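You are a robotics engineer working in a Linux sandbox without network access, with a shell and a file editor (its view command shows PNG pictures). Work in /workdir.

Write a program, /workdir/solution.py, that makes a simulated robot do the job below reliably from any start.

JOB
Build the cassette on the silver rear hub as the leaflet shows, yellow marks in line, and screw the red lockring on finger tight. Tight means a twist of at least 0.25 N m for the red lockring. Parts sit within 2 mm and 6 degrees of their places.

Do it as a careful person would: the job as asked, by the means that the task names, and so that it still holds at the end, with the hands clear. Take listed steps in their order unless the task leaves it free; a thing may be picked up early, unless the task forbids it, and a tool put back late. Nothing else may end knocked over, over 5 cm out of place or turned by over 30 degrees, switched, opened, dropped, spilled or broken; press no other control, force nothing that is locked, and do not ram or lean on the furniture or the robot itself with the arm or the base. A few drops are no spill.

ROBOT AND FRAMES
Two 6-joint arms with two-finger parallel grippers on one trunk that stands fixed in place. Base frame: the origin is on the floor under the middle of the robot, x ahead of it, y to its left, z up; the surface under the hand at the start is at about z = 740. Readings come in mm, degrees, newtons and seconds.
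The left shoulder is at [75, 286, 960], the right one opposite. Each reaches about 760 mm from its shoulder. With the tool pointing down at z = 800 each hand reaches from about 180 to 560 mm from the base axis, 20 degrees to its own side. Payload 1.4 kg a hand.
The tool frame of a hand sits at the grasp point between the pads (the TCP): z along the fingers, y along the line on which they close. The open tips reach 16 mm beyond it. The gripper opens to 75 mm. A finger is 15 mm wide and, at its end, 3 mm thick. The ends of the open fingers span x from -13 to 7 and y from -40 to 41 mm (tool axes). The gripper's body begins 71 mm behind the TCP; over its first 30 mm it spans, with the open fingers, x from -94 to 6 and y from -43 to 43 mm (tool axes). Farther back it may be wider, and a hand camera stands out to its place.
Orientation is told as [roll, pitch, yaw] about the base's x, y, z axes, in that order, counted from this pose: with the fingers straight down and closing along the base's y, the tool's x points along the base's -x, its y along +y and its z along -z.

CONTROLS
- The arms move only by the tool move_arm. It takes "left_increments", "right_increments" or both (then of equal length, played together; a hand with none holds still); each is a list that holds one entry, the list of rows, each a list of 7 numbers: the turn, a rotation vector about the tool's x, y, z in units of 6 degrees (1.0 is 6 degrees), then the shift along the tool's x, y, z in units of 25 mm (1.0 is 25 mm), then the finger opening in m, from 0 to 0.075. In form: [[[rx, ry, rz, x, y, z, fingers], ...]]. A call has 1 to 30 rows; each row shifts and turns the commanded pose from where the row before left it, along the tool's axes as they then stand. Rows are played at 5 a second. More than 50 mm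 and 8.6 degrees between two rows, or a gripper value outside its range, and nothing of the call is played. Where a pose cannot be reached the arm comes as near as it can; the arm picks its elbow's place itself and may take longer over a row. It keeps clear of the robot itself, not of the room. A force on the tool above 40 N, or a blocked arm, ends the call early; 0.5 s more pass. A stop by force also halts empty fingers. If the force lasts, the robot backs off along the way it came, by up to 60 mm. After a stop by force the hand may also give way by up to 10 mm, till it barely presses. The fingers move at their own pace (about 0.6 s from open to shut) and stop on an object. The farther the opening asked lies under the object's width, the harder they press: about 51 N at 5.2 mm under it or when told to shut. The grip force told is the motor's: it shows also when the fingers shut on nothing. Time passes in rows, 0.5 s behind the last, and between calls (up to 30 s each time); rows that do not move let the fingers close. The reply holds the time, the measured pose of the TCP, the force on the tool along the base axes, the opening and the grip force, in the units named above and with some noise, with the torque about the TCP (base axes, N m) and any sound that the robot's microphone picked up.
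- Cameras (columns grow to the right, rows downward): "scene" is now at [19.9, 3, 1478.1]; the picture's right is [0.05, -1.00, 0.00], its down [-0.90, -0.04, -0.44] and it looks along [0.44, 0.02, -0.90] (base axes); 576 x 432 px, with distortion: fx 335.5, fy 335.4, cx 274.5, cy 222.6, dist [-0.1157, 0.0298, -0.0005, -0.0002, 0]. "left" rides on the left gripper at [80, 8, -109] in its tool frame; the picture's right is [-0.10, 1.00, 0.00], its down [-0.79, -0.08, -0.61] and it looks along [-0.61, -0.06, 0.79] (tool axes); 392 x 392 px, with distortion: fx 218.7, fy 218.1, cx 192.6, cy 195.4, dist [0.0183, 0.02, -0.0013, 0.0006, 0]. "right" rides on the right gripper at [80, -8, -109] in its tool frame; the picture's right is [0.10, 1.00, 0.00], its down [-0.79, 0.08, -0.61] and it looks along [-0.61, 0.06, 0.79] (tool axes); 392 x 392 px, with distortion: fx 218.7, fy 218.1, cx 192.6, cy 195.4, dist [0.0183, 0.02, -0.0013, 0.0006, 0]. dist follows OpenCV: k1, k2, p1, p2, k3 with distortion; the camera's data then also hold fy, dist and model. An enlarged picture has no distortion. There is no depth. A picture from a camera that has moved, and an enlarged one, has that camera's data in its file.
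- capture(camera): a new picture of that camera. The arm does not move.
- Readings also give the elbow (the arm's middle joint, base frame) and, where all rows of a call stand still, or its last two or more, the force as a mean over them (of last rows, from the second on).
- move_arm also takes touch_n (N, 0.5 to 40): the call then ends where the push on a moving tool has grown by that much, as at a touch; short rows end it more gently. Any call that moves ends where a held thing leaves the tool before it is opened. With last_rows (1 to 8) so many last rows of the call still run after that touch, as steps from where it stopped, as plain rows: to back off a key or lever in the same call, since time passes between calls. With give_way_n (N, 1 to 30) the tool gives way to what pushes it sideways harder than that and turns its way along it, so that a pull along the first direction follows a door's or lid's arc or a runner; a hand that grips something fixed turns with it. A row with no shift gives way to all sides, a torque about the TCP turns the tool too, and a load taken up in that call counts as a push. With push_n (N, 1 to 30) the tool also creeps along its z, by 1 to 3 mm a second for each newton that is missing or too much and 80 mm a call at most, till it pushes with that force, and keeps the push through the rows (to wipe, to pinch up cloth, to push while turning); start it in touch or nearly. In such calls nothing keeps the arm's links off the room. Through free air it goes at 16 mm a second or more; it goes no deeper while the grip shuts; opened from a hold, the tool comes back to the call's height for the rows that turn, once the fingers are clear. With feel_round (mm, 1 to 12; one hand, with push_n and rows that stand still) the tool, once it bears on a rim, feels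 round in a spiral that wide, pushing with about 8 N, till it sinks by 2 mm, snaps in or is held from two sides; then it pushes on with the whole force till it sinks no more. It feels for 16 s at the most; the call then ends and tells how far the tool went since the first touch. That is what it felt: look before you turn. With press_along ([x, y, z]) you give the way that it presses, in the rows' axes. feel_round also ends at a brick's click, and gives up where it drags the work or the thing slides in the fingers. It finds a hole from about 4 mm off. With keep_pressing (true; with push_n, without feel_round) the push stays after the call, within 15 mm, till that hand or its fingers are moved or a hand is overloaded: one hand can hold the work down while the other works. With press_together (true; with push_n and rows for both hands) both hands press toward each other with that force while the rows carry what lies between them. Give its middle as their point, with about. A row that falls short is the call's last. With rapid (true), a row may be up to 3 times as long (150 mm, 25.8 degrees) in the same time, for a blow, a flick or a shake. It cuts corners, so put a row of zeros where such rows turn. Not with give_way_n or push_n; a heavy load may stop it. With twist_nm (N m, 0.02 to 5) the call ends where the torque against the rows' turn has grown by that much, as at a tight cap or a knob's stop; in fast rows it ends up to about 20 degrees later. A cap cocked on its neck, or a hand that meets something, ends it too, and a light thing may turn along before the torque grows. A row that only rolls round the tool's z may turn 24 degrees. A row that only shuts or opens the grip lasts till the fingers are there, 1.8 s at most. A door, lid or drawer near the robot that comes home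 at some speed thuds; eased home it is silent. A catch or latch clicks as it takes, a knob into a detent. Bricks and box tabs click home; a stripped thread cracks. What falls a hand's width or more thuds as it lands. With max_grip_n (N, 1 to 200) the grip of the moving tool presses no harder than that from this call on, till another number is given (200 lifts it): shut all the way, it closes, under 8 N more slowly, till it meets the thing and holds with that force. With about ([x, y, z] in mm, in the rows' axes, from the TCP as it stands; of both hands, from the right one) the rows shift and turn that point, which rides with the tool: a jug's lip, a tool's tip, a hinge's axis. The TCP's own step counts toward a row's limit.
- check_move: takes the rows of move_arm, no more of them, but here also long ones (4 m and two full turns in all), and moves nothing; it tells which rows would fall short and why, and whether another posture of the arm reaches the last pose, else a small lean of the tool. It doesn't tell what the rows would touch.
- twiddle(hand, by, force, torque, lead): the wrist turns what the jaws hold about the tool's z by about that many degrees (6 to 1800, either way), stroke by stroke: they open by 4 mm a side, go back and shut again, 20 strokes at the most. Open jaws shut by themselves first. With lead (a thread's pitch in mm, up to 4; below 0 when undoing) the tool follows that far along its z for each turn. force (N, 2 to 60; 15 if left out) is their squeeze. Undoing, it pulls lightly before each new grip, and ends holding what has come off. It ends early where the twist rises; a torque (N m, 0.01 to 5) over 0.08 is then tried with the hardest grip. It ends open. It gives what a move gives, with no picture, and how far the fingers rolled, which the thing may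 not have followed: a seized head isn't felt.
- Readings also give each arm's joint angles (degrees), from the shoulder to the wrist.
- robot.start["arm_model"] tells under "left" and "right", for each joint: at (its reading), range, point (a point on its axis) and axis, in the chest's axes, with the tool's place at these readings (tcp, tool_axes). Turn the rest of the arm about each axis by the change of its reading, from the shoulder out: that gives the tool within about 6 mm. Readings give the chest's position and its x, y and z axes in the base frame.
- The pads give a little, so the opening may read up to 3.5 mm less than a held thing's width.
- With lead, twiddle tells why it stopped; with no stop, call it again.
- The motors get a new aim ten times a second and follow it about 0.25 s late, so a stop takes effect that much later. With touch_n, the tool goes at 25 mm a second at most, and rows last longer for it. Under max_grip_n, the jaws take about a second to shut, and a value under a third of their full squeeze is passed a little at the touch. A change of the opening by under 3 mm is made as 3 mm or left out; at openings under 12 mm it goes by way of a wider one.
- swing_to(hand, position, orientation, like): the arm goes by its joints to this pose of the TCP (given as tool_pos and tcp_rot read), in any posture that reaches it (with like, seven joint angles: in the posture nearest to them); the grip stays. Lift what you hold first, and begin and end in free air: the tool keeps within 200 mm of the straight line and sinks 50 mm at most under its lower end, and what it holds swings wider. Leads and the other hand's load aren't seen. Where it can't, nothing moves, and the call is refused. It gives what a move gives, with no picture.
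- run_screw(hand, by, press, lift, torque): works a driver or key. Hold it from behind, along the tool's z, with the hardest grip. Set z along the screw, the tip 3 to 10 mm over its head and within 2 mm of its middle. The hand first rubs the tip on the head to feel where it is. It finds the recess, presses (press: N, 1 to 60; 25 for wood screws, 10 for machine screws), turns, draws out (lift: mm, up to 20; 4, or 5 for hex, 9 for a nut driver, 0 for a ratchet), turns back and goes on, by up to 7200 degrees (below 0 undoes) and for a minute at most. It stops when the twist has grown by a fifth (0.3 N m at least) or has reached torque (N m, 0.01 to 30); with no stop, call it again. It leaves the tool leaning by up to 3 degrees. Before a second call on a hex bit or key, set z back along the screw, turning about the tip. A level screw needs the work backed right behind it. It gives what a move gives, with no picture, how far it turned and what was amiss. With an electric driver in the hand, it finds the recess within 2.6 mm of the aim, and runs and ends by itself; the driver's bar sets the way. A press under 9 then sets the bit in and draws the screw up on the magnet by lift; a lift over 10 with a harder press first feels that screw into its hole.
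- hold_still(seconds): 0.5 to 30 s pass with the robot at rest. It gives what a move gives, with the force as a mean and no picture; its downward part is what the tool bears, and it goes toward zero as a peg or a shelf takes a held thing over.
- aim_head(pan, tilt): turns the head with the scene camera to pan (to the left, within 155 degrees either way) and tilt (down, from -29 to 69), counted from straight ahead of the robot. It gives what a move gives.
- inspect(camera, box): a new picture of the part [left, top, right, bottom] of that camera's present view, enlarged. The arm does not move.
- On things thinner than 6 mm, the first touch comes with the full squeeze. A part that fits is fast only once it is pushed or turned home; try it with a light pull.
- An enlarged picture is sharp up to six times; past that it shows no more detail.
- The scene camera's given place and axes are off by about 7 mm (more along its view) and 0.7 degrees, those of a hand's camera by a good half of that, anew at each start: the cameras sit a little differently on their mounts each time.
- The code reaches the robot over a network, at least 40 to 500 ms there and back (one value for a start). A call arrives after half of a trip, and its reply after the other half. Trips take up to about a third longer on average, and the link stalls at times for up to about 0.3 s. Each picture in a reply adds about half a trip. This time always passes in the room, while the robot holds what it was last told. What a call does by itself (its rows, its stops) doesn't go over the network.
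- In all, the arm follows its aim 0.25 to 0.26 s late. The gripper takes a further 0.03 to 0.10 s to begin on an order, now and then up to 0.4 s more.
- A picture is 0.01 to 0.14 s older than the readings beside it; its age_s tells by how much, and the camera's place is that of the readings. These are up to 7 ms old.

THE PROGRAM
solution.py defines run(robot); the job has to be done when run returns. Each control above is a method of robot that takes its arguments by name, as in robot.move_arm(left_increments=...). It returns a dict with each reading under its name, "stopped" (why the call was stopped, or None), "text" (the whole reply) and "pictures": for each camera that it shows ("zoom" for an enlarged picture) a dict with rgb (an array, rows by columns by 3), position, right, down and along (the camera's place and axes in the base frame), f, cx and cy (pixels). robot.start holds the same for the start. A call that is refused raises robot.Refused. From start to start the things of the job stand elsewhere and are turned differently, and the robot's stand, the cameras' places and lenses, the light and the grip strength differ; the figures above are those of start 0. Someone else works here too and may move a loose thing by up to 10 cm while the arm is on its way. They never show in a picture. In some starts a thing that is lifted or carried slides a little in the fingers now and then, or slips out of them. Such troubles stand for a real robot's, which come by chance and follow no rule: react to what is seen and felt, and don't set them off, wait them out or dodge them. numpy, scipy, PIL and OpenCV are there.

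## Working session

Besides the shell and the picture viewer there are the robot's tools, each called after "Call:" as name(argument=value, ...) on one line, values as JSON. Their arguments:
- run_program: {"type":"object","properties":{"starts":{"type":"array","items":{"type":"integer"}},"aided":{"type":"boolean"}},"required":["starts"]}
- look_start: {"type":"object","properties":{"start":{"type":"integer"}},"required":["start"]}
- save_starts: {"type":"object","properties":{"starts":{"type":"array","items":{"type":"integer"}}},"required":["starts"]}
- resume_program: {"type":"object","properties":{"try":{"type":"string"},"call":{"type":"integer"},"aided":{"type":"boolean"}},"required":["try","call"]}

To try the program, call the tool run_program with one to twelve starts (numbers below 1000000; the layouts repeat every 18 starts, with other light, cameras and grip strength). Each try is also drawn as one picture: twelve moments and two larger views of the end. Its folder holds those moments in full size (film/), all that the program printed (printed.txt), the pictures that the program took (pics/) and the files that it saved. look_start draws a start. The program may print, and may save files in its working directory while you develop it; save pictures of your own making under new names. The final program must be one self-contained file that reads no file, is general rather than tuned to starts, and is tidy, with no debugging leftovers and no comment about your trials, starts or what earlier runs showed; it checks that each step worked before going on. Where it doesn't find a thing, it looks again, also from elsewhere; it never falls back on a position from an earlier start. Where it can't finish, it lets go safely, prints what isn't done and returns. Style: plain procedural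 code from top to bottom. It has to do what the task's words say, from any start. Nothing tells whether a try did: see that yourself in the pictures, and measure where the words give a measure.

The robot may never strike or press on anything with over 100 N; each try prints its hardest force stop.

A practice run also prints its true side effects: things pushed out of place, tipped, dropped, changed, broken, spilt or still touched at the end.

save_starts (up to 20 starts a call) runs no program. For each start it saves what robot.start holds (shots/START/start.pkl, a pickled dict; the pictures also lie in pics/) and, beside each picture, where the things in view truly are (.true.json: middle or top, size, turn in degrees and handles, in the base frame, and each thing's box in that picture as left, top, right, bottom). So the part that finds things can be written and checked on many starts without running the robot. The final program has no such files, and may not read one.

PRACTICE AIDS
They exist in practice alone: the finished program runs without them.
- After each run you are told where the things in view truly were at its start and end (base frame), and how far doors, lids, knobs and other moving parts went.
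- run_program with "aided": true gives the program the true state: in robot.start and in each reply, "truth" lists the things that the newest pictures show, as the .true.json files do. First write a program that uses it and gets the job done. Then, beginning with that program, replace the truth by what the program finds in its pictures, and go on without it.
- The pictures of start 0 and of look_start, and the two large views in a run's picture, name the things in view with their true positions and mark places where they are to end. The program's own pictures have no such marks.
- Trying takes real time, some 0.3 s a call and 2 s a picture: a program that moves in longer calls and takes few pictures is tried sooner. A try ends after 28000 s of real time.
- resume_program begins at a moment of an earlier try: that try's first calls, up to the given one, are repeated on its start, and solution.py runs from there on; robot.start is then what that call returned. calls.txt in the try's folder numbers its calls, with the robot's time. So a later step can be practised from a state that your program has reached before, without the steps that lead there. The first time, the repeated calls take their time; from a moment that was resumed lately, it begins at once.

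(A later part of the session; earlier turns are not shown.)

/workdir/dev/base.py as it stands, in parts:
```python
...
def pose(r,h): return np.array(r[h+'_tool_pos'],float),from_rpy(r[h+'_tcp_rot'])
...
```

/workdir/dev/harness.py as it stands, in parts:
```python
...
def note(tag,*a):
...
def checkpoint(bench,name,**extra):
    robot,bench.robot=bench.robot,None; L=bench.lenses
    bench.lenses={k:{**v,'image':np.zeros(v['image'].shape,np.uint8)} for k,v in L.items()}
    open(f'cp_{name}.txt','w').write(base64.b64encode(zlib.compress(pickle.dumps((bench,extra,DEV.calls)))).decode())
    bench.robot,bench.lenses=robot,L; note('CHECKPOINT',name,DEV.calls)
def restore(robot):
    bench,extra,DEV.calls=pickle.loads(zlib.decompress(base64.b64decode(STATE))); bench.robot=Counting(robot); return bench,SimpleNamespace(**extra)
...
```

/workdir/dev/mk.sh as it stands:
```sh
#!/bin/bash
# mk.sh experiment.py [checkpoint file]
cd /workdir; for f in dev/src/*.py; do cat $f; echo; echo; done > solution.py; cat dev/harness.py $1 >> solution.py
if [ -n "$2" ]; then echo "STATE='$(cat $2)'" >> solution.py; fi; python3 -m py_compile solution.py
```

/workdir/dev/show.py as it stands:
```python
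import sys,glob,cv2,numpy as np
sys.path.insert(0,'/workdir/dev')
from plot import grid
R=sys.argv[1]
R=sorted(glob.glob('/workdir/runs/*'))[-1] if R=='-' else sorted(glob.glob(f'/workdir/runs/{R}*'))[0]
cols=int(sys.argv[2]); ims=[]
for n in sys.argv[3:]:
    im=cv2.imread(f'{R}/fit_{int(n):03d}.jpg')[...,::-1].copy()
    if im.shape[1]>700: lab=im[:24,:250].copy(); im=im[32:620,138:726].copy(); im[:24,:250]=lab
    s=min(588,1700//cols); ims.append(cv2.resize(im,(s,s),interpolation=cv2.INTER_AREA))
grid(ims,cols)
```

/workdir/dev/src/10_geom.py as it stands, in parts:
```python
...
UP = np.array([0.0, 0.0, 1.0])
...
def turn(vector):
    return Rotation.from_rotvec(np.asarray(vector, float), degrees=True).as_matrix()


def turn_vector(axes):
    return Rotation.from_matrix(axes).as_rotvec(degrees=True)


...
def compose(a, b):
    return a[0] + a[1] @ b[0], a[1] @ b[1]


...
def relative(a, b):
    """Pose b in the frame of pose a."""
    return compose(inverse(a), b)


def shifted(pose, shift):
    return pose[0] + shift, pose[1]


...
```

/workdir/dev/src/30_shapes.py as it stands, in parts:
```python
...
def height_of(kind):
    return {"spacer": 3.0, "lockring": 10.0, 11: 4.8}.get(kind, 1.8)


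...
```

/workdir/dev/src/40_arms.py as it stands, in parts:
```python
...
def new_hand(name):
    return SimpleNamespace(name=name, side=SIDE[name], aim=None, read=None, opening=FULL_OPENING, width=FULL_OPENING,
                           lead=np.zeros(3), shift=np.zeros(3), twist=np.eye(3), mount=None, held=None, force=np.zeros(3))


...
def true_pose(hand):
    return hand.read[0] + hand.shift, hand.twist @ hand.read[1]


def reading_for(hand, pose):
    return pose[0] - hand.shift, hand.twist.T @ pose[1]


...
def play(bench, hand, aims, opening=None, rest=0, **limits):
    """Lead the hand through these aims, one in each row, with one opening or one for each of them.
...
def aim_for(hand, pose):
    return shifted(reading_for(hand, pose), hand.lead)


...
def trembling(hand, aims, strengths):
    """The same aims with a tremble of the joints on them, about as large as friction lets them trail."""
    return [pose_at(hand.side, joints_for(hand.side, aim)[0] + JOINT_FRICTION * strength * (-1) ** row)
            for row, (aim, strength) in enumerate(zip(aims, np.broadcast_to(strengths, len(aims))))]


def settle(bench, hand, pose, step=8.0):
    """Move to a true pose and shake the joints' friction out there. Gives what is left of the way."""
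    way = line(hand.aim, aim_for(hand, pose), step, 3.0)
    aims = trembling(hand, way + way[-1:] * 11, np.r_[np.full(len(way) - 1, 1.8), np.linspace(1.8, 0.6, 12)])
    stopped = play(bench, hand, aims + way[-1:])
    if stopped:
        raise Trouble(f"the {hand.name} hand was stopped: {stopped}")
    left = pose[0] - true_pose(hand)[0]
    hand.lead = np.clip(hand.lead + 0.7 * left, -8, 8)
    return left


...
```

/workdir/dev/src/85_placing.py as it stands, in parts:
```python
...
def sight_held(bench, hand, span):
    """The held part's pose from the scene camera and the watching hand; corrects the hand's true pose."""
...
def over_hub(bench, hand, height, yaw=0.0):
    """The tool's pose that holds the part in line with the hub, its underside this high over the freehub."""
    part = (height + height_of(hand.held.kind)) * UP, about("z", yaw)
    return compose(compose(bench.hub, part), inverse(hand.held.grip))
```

View /workdir/pics/a.png

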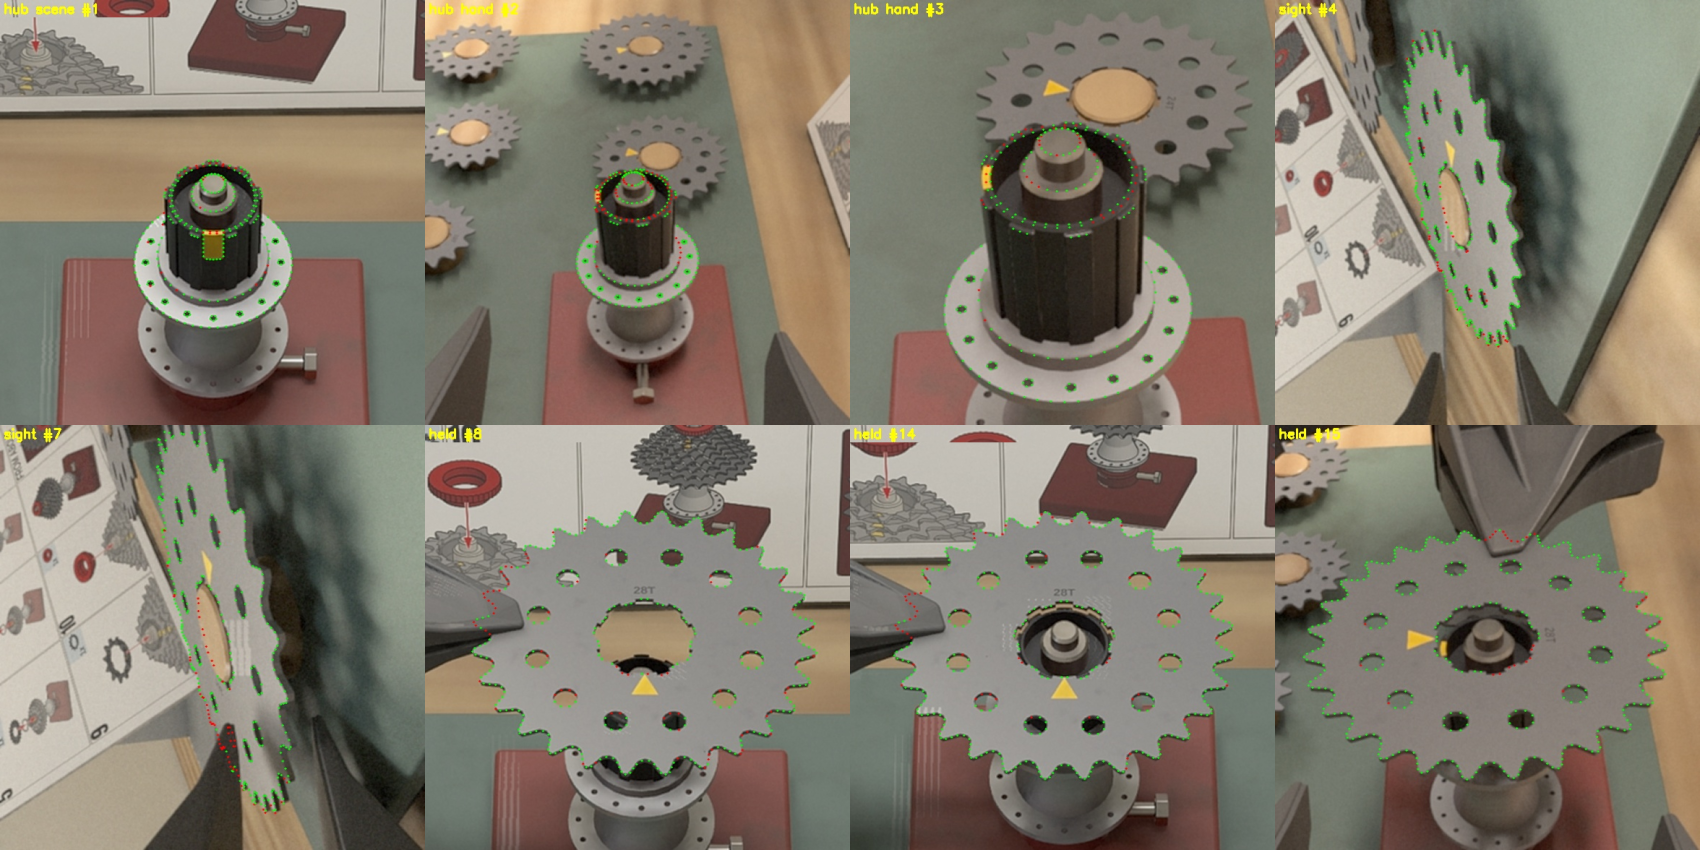

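```bash
cd /workdir; python3 - <<'E'
s=open('dev/src/40_arms.py').read()
s=s.replace('''    return shifted(reading_for(hand, pose), hand.lead)
''','''    place, axes = reading_for(hand, pose)
    return place + hand.lead[:3], turn(hand.lead[3:]) @ axes
''').replace("lead=np.zeros(3)","lead=np.zeros(6)").replace('''    left = pose[0] - true_pose(hand)[0]
    hand.lead = np.clip(hand.lead + 0.7 * left, -8, 8)
''','''    left = np.r_[pose[0] - true_pose(hand)[0], turn_vector(pose[1] @ true_pose(hand)[1].T)]
    hand.lead = np.clip(hand.lead + 0.7 * left, -12, 12)
''')
open('dev/src/40_arms.py','w').write(s)
E
sed -n '1,/^def run/p' dev/e4.py | head -n -1 > dev/steps.py
sed -i 's#cat dev/harness.py \$1#cat dev/harness.py dev/steps.py $1#' dev/mk.sh
cat > dev/e5.py <<'E'
def where(bench,hand):
    p,a=relative(bench.hub,compose(true_pose(hand),hand.held.grip)); note('read',p-height_of(hand.held.kind)*UP,turn_vector(a),hand.force)
def run(robot):
    bench,x=restore(robot); hand=x.hand
    for h in bench.hands.values(): h.lead=np.r_[h.lead[:3],0,0,0]
    for k in range(3):
        settle(bench,hand,over_hub(bench,hand,2.5)); sight_held(bench,hand,3)
    hs=np.linspace(2.5,-20,41)
    for k in range(0,40,8):
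        play(bench,hand,trembling(hand,[aim_for(hand,over_hub(bench,hand,h)) for h in hs[k:k+8]],1.5)); where(bench,hand)
        if relative(bench.hub,compose(true_pose(hand),hand.held.grip))[0][2]-hs[k+8]>9: break
    sight_held(bench,hand,3)
    checkpoint(bench,'in28',hand=hand)
E
dev/mk.sh dev/e5.py runs/013_start1/cp_hover28.txt
```

```text
(no output)
```

Call:
resume_program(try="013_start1", call=61)

```text
start 1: the program ran to its end; ended at 95 s after 16 calls; force stops 0; side effects: cog is still touched; picture: runs/014_start1/film.png
truly, at the start (base frame, mm): twenty-eight-tooth sprocket middle [500.0, 320.0, 770.0], turned -78.0 degrees; black spacer ring middle [325.0, -130.0, 772.0], turned -90.0 degrees; twenty-four-tooth sprocket middle [505.0, 165.0, 770.0], turned -105.0 degrees; black spacer ring middle [325.0, -205.0, 772.0], turned -90.0 degrees; twenty-one-tooth sprocket middle [340.0, 330.0, 770.0], turned -70.0 degrees; black spacer ring middle [325.0, -280.0, 772.0], turned -90.0 degrees; nineteen-tooth sprocket middle [355.0, 205.0, 770.0], turned -98.0 degrees; black spacer ring middle [410.0, -130.0, 772.0], turned -90.0 degrees; seventeen-tooth sprocket middle [515.0, -145.0, 770.0], turned -76.0 degrees; black spacer ring middle [410.0, -205.0, 772.0], turned -90.0 degrees; fifteen-tooth sprocket middle [340.0, 95.0, 770.0], turned -108.0 degrees; black spacer ring middle [410.0, -280.0, 772.0], turned -90.0 degrees; thirteen-tooth sprocket middle [520.0, -340.0, 770.0], turned -81.0 degrees; eleven-tooth sprocket middle [520.0, -248.0, 771.0], turned -102.0 degrees; red lockring middle [375.0, -355.0, 766.0], turned -90.0 degrees; cassette job board middle [425.0, -5.0, 756.0], turned -90.0 degrees
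truly, at the end (base frame, mm): twenty-eight-tooth sprocket middle [485.0, -5.0, 863.0], turned -90.0 degrees; black spacer ring middle [325.0, -130.0, 772.0], turned -90.0 degrees; twenty-four-tooth sprocket middle [505.0, 165.0, 770.0], turned -105.0 degrees; black spacer ring middle [325.0, -205.0, 772.0], turned -90.0 degrees; twenty-one-tooth sprocket middle [340.0, 330.0, 770.0], turned -70.0 degrees; black spacer ring middle [325.0, -280.0, 772.0], turned -90.0 degrees; nineteen-tooth sprocket middle [355.0, 205.0, 770.0], turned -98.0 degrees; black spacer ring middle [410.0, -130.0, 772.0], turned -90.0 degrees; seventeen-tooth sprocket middle [515.0, -145.0, 770.0], turned -76.0 degrees; black spacer ring middle [410.0, -205.0, 772.0], turned -90.0 degrees; fifteen-tooth sprocket middle [340.0, 95.0, 770.0], turned -108.0 degrees; black spacer ring middle [410.0, -280.0, 772.0], turned -90.0 degrees; thirteen-tooth sprocket middle [520.0, -340.0, 770.0], turned -81.0 degrees; eleven-tooth sprocket middle [520.0, -248.0, 771.0], turned -102.0 degrees; red lockring middle [375.0, -355.0, 766.0], turned -90.0 degrees; silver rear hub middle [485.0, -5.0, 819.0], turned -90.0 degrees
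```

```bash
cd /workdir; R=$(ls -d runs/* | tail -1); echo $R; grep -v held $R/log.txt
```

```text
runs/014_start1
[64 76s] on hub [ 0.35 -0.07  2.41] [-0.36 -0.62 -0.02]
[67 79s] on hub [ 0.01 -0.63  3.01] [-0.07 -0.7  -0.04]
[70 83s] on hub [-0.04  0.13  0.64] [-0.22 -0.15  0.09]
[71 86s] read [-0.45 -2.01 -1.63] [ 0.03  1.35 -0.22] [ 0.  -0.9  0.3]
[72 88s] read [-1.17 -1.7  -3.66] [ 0.1   1.47 -0.22] [-0.9 -0.6  2. ]
[73 90s] read [ -1.13  -1.55 -10.19] [-0.02  1.55 -0.02] [-1.3 -0.2  1.8]
[74 92s] read [ -1.39  -2.03 -14.28] [ 0.05  1.26 -0.02] [-2.6 -0.5  1.8]
[75 94s] read [ -1.14  -1.8  -19.14] [-0.02  1.14  0.08] [-1.6 -0.6  1.6]
[77 94s] on hub [ -0.32  -0.36 -18.39] [-0.06  1.17 -0.1 ]
[77 94s] CHECKPOINT in28 77
```

```bash
cd /workdir; ls dev dev/src runs; wc -l dev/src/*
```

```text
dev:
base.py
dv.py
e1.py
e2.py
e3.py
e4.py
e5.py
fake.py
harness.py
kin.py
meas.py
mk.sh
mont.py
mot0.py
plot.py
show.py
src
steps.py
vis0.py

dev/src:
10_geom.py
20_vision.py
30_shapes.py
40_arms.py
50_looking.py
60_travel.py
70_grasps.py
80_picking.py
85_placing.py

runs:
002_start1
003_start6
004_start0
005_start6
006_start13
007_start13
008_start0
009_start6
010_start0
010_start14
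011_start6
012_start6
013_start1
014_start1
   93 dev/src/10_geom.py
  170 dev/src/20_vision.py
  146 dev/src/30_shapes.py
  192 dev/src/40_arms.py
  189 dev/src/50_looking.py
   71 dev/src/60_travel.py
  124 dev/src/70_grasps.py
   68 dev/src/80_picking.py
   46 dev/src/85_placing.py
 1099 total
```

```bash
cd /workdir; cat dev/src/10_geom* dev/src/20_vision* dev/src/30_shapes*
```

```text
from itertools import product
from types import SimpleNamespace

import cv2
import numpy as np
from scipy.signal import fftconvolve
from scipy.spatial.transform import Rotation

# ---------------------------------------------------------------- geometry
# Lengths are in mm and angles in degrees. A pose is a pair (position, axes).

UP = np.array([0.0, 0.0, 1.0])
HAND_DOWN = np.diag([-1.0, 1.0, -1.0])
SIDE = {"left": 1, "right": -1}
OTHER = {"left": "right", "right": "left"}


class Trouble(Exception):
    """A step that could not be completed."""


def turn(vector):
    return Rotation.from_rotvec(np.asarray(vector, float), degrees=True).as_matrix()


def turn_vector(axes):
    return Rotation.from_matrix(axes).as_rotvec(degrees=True)


def about(axis, angle):
    c, s = np.cos(np.radians(angle)), np.sin(np.radians(angle))
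    i, j = {"x": (1, 2), "y": (2, 0), "z": (0, 1)}[axis]
    axes = np.eye(3)
    axes[i, i], axes[i, j], axes[j, i], axes[j, j] = c, -s, s, c
    return axes


def norm(vector):
    return float(np.linalg.norm(vector))


def unit(vector):
    return vector / np.linalg.norm(vector, axis=-1, keepdims=True)


def wrap(angle):
    return (angle + 180) % 360 - 180


def bearing(vector):
    return float(np.degrees(np.arctan2(vector[1], vector[0])))


def polar(radius, angle, z=0.0):
    angle = np.radians(angle)
    return np.stack(np.broadcast_arrays(radius * np.cos(angle), radius * np.sin(angle), z), -1).astype(float)


def compose(a, b):
    return a[0] + a[1] @ b[0], a[1] @ b[1]


def inverse(a):
    return -a[1].T @ a[0], a[1].T


def relative(a, b):
    """Pose b in the frame of pose a."""
    return compose(inverse(a), b)


def shifted(pose, shift):
    return pose[0] + shift, pose[1]


def turned(pose, rotation, centre):
    return centre + rotation @ (pose[0] - centre), rotation @ pose[1]


def levelling(axes):
    """The least rotation that stands the z of these axes upright."""
    axis = np.cross(axes[:, 2], UP)
    return turn(axis / max(norm(axis), 1e-9) * tilt_of(axes))


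def tilt_of(axes):
    return float(np.degrees(np.arccos(np.clip(axes[2, 2], -1, 1))))


def heading(axes):
    return bearing((levelling(axes) @ axes)[:, 0])


# ---------------------------------------------------------------- fitting outlines to pictures
# A view is a picture with its camera's pose (columns: right, down, along).
# An outline is a function of the eye's place in a thing's own frame. It gives rows of
# edge point (3), edge direction (3), weight (1) for the edges that can be seen from there.


def camera_pose(picture):
    axes = np.column_stack([picture["right"], picture["down"], picture["along"]])
    return np.array(picture["position"], float), Rotation.from_matrix(axes).as_matrix()


def make_view(picture, pose):
    return {"pose": pose, "f": np.array([picture["f"], picture.get("fy", picture["f"])]),
            "centre": np.array([picture["cx"], picture["cy"]]), "dist": picture.get("dist"),
            "image": np.asarray(picture["rgb"], np.float32)}


def project(view, points):
    local = (points - view["pose"][0]) @ view["pose"][1]
    flat = local[..., :2] / np.maximum(local[..., 2:], 1.0)
    if view["dist"] is not None:
        r2 = np.minimum((flat ** 2).sum(-1, keepdims=True), 2.0)
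        flat = flat * (1 + view["dist"][0] * r2 + view["dist"][1] * r2 ** 2)
    return flat * view["f"] + view["centre"]


def in_picture(view, pixels, margin):
    size = np.array(view["image"].shape[1::-1]) - 1
    return ((pixels >= margin) & (pixels <= size - margin)).all(-1)


def sample(image, pixels):
    pixels = pixels.astype(np.float32)
    return cv2.remap(image, pixels[..., 0], pixels[..., 1], cv2.INTER_LINEAR, borderMode=cv2.BORDER_REPLICATE)


def colours(view, pose, points):
    """The colours seen at points that are given in the frame of pose."""
    pixels = project(view, points @ pose[1].T + pose[0])
    return sample(view["image"], pixels.reshape(-1, pixels.shape[-2], 2)).reshape(*points.shape[:-1], 3)


def projected_edges(view, outline, pose):
    """World points, pixels, image normals and weights of the outline's edges within the picture."""
    edges = outline((view["pose"][0] - pose[0]) @ pose[1])
    points = edges[:, :3] @ pose[1].T + pose[0]
    pixels = project(view, points)
    along = project(view, points + 0.01 * edges[:, 3:6] @ pose[1].T) - pixels
    normals = unit(along[:, ::-1] * [1, -1] + 1e-12)
    keep = in_picture(view, pixels, 3) & (edges[:, 6] > 0)
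    if "hidden" in view:
        keep &= ~view["hidden"](points)
    return points[keep], pixels[keep], normals[keep], edges[keep, 6]


def nearest_edges(view, pixels, normals, reach):
    """Distance along each normal to the clearest edge nearby, and how sure that edge is (0 to 1)."""
    steps = np.arange(-reach - 2.5, reach + 2.6, 0.5)
    line = pixels[:, None] + steps[:, None] * normals[:, None]
    side = normals[:, None, ::-1] * [1, -1]
    profile = sum(sample(view["image"], line + k * side) for k in (-1, 0, 1)) / 3
    kernel = np.arange(-4, 5) * np.exp(-0.5 * (np.arange(-4, 5) / 1.6) ** 2)
    slope = cv2.filter2D(profile, -1, (kernel / (kernel @ np.arange(-2, 2.1, 0.5)))[None])
    slope = np.linalg.norm(slope, axis=2) / np.sqrt(1.0 + profile.mean(2) / 40)
    left, middle, right = slope[:, 3:-5], slope[:, 4:-4], slope[:, 5:-3]
    peaks = np.where((middle >= left) & (middle > right), middle, 0)
    best = (np.sqrt(peaks) * np.exp(-0.5 * (steps[4:-4] / reach) ** 2)).argmax(1)
    rows = np.arange(len(best))
    a, b, c = left[rows, best], middle[rows, best], right[rows, best]
    offset = steps[4:-4][best] + 0.25 * np.clip((a - c) / np.minimum(a - 2 * b + c, -1e-6), -2, 2)
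    return offset, np.clip((peaks[rows, best] - 1.2) / 3.0, 0, 1)


def refine(views, outline, pose, slack, reaches=(6, 4, 2.5, 1.5), anchor=None):
    """Fit a pose to the edges in the views. Slack is how far it may lie from anchor, along
    and about the anchor's axes. Gives the pose and the share of the outline that was matched."""
    anchor = anchor or pose
    frame = np.kron(np.eye(2), anchor[1].T)
    stiffness = frame.T @ np.diag(1.0 / np.asarray(slack, float) ** 2) @ frame
    share = 0.0
    for reach in reaches:
        blocks = []
        for view in views:
            points, pixels, normals, weights = projected_edges(view, outline, pose)
            if len(points) < 8:
                continue
            offsets, sure = nearest_edges(view, pixels, normals, reach)
            pull = np.column_stack([((project(view, points + step) - pixels) * normals).sum(1) * 100
                                    for step in np.eye(3) * 0.01])
            blocks.append(np.column_stack([pull, np.radians(np.cross(points - pose[0], pull)), offsets, sure, weights]))
        if not blocks:
            return pose, 0.0
        blocks = np.vstack(blocks)
        slopes, offsets, sure, weights = blocks[:, :6], blocks[:, 6], blocks[:, 7], blocks[:, 8]
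        away = np.r_[pose[0] - anchor[0], turn_vector(pose[1] @ anchor[1].T)]
        step = np.zeros(6)
        for spread in np.geomspace(reach, max(reach / 5, 0.35), 6):
            trust = sure * weights / (1 + ((offsets - slopes @ step) / spread) ** 2) ** 1.5
            weighted = slopes.T * trust / (1 + spread) ** 2
            step = np.linalg.solve(weighted @ slopes + stiffness, weighted @ offsets - stiffness @ away)
        pose = pose[0] + step[:3], turn(step[3:]) @ pose[1]
        share = float((weights * sure * (np.abs(offsets - slopes @ step) < 0.8)).sum() / weights.sum())
    return pose, share


def edge_maps(view):
    """Half-size maps of edge strength for twelve edge directions."""
    if "edge maps" not in view:
        image = cv2.GaussianBlur(view["image"], (0, 0), 1.0)
        scale = 8 * np.sqrt(1.0 + image.mean(2, keepdims=True) / 40)
        dx, dy = cv2.Sobel(image, -1, 1, 0) / scale, cv2.Sobel(image, -1, 0, 1) / scale
        xx, xy, yy = (dx * dx).sum(2), (dx * dy).sum(2), (dy * dy).sum(2)
        total = xx + yy + 1e-6
        maps = []
        for c, s, _ in polar(1, np.arange(0, 180, 15)):
            part = (c * c * xx + 2 * c * s * xy + s * s * yy) / total
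            strength = (part ** 4 * total / (total + 6.0)).astype(np.float32)
            maps.append(cv2.GaussianBlur(strength, (0, 0), 1.2)[::2, ::2])
        view["edge maps"] = np.array(maps)
    return view["edge maps"]


def search(view, outline, guesses, span, keep=4):
    """Slide each guessed pose across the line of sight by up to span; give the best few."""
    eye = view["pose"][0]
    depth = (guesses[0][0] - eye) @ view["pose"][1][:, 2]
    reach = int(span * view["f"][0] / depth / 2) + 1
    maps = np.pad(edge_maps(view), ((0, 0), (reach, reach), (reach, reach)))
    found = []
    for pose in guesses:
        _, pixels, normals, weights = projected_edges(view, outline, pose)
        if len(pixels) < 8:
            continue
        picks = np.linspace(0, len(pixels) - 1, min(len(pixels), 200)).astype(int)
        bins = np.round(np.arctan2(normals[:, 1], normals[:, 0]) / np.radians(15)).astype(int) % 12
        cells = np.round(pixels / 2).astype(int)
        score = sum(weights[i] * maps[bins[i], cells[i, 1]:cells[i, 1] + 2 * reach + 1,
                                      cells[i, 0]:cells[i, 0] + 2 * reach + 1] for i in picks)
        row, column = np.unravel_index(score.argmax(), score.shape)
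        sight = (pose[0] - eye) @ view["pose"][1]
        moved = sight + np.r_[2 * (np.array([column, row]) - reach) * sight[2] / view["f"], 0]
        swing = turn(view["pose"][1] @ np.degrees(np.cross(unit(sight), unit(moved))))
        found.append((score.max() / weights[picks].sum(), (eye + view["pose"][1] @ moved, swing @ pose[1])))
    return [pose for _, pose in sorted(found, key=lambda item: -item[0])[:keep]]


def guesses_round(view, pose, depth, tilt, spin):
    """Poses spread along the line of sight, tipped toward the eye, and spun about their z."""
    sight = unit(pose[0] - view["pose"][0])
    across = unit(np.cross(sight, pose[1][:, 2]))

    def spread(span, step):
        count = int(np.ceil(span / step - 0.5))
        return np.arange(-count, count + 1) * step

    distance = norm(pose[0] - view["pose"][0])
    return [(pose[0] + d * sight, turn(t * across) @ turn(r * sight) @ pose[1] @ about("z", s))
            for d in spread(depth, 0.03 * distance) for t in spread(tilt, 2.5)
            for r in spread(tilt, 4.0) for s in spread(spin, 3.5)]


def locate(views, outline, pose, slack, span, depth=0.0, tilt=0.0, spin=0.0):
    """Search for the outline near pose in each view, then fit it to all of them."""
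    starts = [pose]
    for view in views:
        starts += search(view, outline, guesses_round(view, pose, depth, tilt, spin), span)
    fits = [refine(views, outline, start, slack, (6, 4, 4, 2.5, 1.5), pose) for start in starts]
    return max(fits, key=lambda fit: fit[1])


# ---------------------------------------------------------------- the shapes of the things
# A part's frame lies in the middle of its top face, with z up and x toward its yellow mark.
# The hub's frame lies in the middle of the freehub's top rim, with x toward its yellow stripe.

SPROCKETS = (28, 24, 21, 19, 17, 15, 13, 11)
LIGHTENING_HOLES = {28: (38.25, 3.8), 24: (34.25, 3.9), 21: (31.2, 3.25), 19: (29.18, 2.1)}
LEAFLET_ORDER = [28] + [kind for teeth in SPROCKETS[1:-1] for kind in ("spacer", teeth)] + [11, "lockring"]
FREEHUB_LENGTH = 33.6
AXLE_HEIGHT = 8.2
RIBS = [(22.5, 7.3)] + [(middle, 9.8) for middle in range(60, 301, 40)] + [(337.5, 7.3)]


def name_of(kind):
    return f"{kind}-tooth sprocket" if kind in SPROCKETS else kind


def pitch_radius(teeth):
    return 6.35 / np.sin(np.pi / teeth)


def radius_of(kind):
    return {"spacer": 21.5, "lockring": 20.0}.get(kind) or pitch_radius(kind) + 2


def height_of(kind):
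    return {"spacer": 3.0, "lockring": 10.0, 11: 4.8}.get(kind, 1.8)


def rim_height_of(kind):
    return {"spacer": 3.0, "lockring": 4.5}.get(kind, 1.8)


def segment(a, b, count, weight=1.0):
    a, b = np.asarray(a, float), np.asarray(b, float)
    points = a + (b - a) * (np.arange(count)[:, None] + 0.5) / count
    return np.column_stack([points, np.tile(unit(b - a), (count, 1)), np.full(count, weight)])


def arc(radius, z, count, weight=1.0, middle=0.0, half=180.0, centre=(0, 0, 0)):
    angles = middle + half * ((np.arange(count) + 0.5) * 2 / count - 1)
    return np.column_stack([polar(radius, angles, z) + centre, polar(1, angles + 90), np.full(count, weight)])


def flanks(eye, radius, top, bottom, count):
    """The two side lines of an upright cylinder."""
    half = np.degrees(np.arccos(min(radius / max(norm(eye[:2]), 1e-6), 1)))
    return np.vstack([segment(polar(radius, bearing(eye) + a, top), polar(radius, bearing(eye) + a, bottom), count)
                      for a in (-half, half)])


def behind_cylinder(points, eye, radius, top, bottom):
    """Which points are hidden from the eye by an upright cylinder round the z axis."""
    sight = eye - points
    rise = np.where(np.abs(sight[:, 2]) < 1e-6, 1e-6, sight[:, 2])
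    ends = np.sort([(bottom - points[:, 2]) / rise, (top - points[:, 2]) / rise], axis=0).clip(0, 1)
    closest = -(points[:, :2] * sight[:, :2]).sum(1) / ((sight[:, :2] ** 2).sum(1) + 1e-9)
    nearest = points[:, :2] + sight[:, :2] * closest.clip(ends[0], ends[1])[:, None]
    return (ends[1] - ends[0] > 1e-3) & (np.linalg.norm(nearest, axis=1) < radius)


def without(edges, hidden):
    return np.column_stack([edges[:, :6], edges[:, 6] * ~hidden])


def sprocket_outline(teeth):
    pitch, backward = 360 / teeth, [1, 1, 1, -1, -1, -1, 1]
    angles = 90 + pitch * (0.5 + np.arange(teeth)[:, None] + [-0.305, -0.075, 0.075, 0.305, 0.5])
    corners = polar(pitch_radius(teeth) - 2.8 / teeth + np.array([-2.43, 3.02, 3.02, -2.43, -3.63]), angles)
    if teeth == 11:
        corners[:, [0, 3]] += 0.25 * (corners[:, [1, 2]] - corners[:, [0, 3]])
    rim = [segment(tooth[a], tooth[a + 1], count) for tooth in corners for a, count in ((0, 3), (1, 1), (2, 3))]
    if teeth > 11:
        rim += [segment(tooth[3], tooth[4], 1) for tooth in corners]
        rim += [segment(tooth[4], after[0], 1) for tooth, after in zip(corners, np.roll(corners, -1, 0))]
    if teeth in LIGHTENING_HOLES:
        circle, radius = LIGHTENING_HOLES[teeth]
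        rim += [arc(radius, 0, 8, centre=polar(circle, angle)) * backward for angle in range(15, 360, 30)]
    bore = [arc(16.2, 0, 2, 1.0, angle, 7) for angle in range(0, 360, 40)]
    bore += [arc(17.66, 0, 2, 1.0, angle, 7) for angle, _ in RIBS]
    rim = np.vstack(rim + [np.vstack(bore) * backward])
    outward = np.cross(rim[:, 3:6], UP)

    def outline(eye):
        facing = ((eye - rim[:, :3]) * outward).sum(1) > 0
        return np.column_stack([rim[:, :6], np.where(facing, 0.4, 1.0)])

    return outline


def ring_outline(outer, inner, thickness, depth):
    def outline(eye):
        near = bearing(eye)
        side = 1.0 if norm(eye[:2]) > 0.45 * eye[2] else 0.0
        return np.vstack([arc(outer, 0, 36, 1.0, near + 180, 90), arc(outer, 0, 36, 0.5, near, 90),
                          arc(outer, -thickness, 30, side, near, 75), arc(inner, 0, 30, 1.0, near, 90),
                          arc(inner, 0, 30, 0.5, near + 180, 90), arc(inner, -depth, 16, 0.5 * side, near + 180, 45)])

    return outline


def part_outline(kind):
    if kind == "spacer":
        return ring_outline(21.45, 17.6, 2.1, 2.2)
    if kind == "lockring":
        return ring_outline(19.68, 11.58, 4.4, 5.2)
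    return sprocket_outline(kind)


def hub_outline(stack):
    """The hub with the parts on it; stack holds (kind, pose in the hub's frame) from the bottom up."""
    top = np.vstack([arc(4.06, 8.18, 20), arc(7.52, 2.26, 24), arc(14.58, 0, 40, 0.7), arc(15.47, 0, 40)]
                    + [arc(17.3, -0.9, 3, 1.0, middle, 0.8 * half) for middle, half in RIBS])
    stripe = np.vstack([segment(polar(15.47, a, 0), polar(15.47, a, -15.15), 6) for a in (-13.2, 13.2)]
                       + [arc(15.47, -15.15, 5, 1.0, 0, 11)])
    flange = np.vstack([arc(29, -38, 60), arc(20.47, -FREEHUB_LENGTH, 40)]
                       + [arc(1.1, -38, 5, 0.7, centre=polar(24.93, a)) for a in np.arange(16) * 22.5])
    sprockets = [(part_outline(kind), pose) for kind, pose in stack if kind in SPROCKETS][-2:]
    solids = [(4.9, 7.5, 0), (15.3, -0.2, -FREEHUB_LENGTH), (20.0, -33.8, -38)]
    solids += [(radius_of(kind) - (4.0 if kind in SPROCKETS else 0.5), pose[0][2] - 0.6, pose[0][2] - 1.8)
               for kind, pose in stack]

    def outline(eye):
        edges = [top, arc(4.85, 7.44, 10, 0.5, bearing(eye) + 180, 70)]
        if abs(bearing(eye)) < 40:
            edges.append(stripe)
        lower = [] if stack else [flange]
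        for part, (place, axes) in sprockets:
            rows = part((eye - place) @ axes)
            lower.append(np.column_stack([rows[:, :3] @ axes.T + place, rows[:, 3:6] @ axes.T, rows[:, 6] * 0.6]))
        lower = np.vstack(lower)
        edges = np.vstack(edges + [without(lower, behind_cylinder(lower[:, :3], eye, 17.5, 0, -FREEHUB_LENGTH))])
        return without(edges, np.any([behind_cylinder(edges[:, :3], eye, *solid) for solid in solids], 0))

    return outline


def finger_outline(eye):
    """The edges of the open fingers that the hand's own camera sees, in the tool's frame."""
    edges = []
    for side in (1, -1):
        ends = [((7, 40.33, 14.5), (7, 45.04, -12), 12, 1), ((7, 45.04, -12), (7, 52.3, -28), 12, 1),
                ((4.5, 37.5, 15.7), (-3.4, 37.5, 15.7), 6, 1), ((-4.4, 37.5, 15.7), (-23, 37.5, -6), 14, 1),
                ((7, 38.9, 15.6), (7, 39.3, 15.6), 2, 3)]
        edges += [segment(np.multiply(a, (1, side, 1)), np.multiply(b, (1, side, 1)), count, weight)
                  for a, b, count, weight in ends]
    return np.vstack(edges)
```

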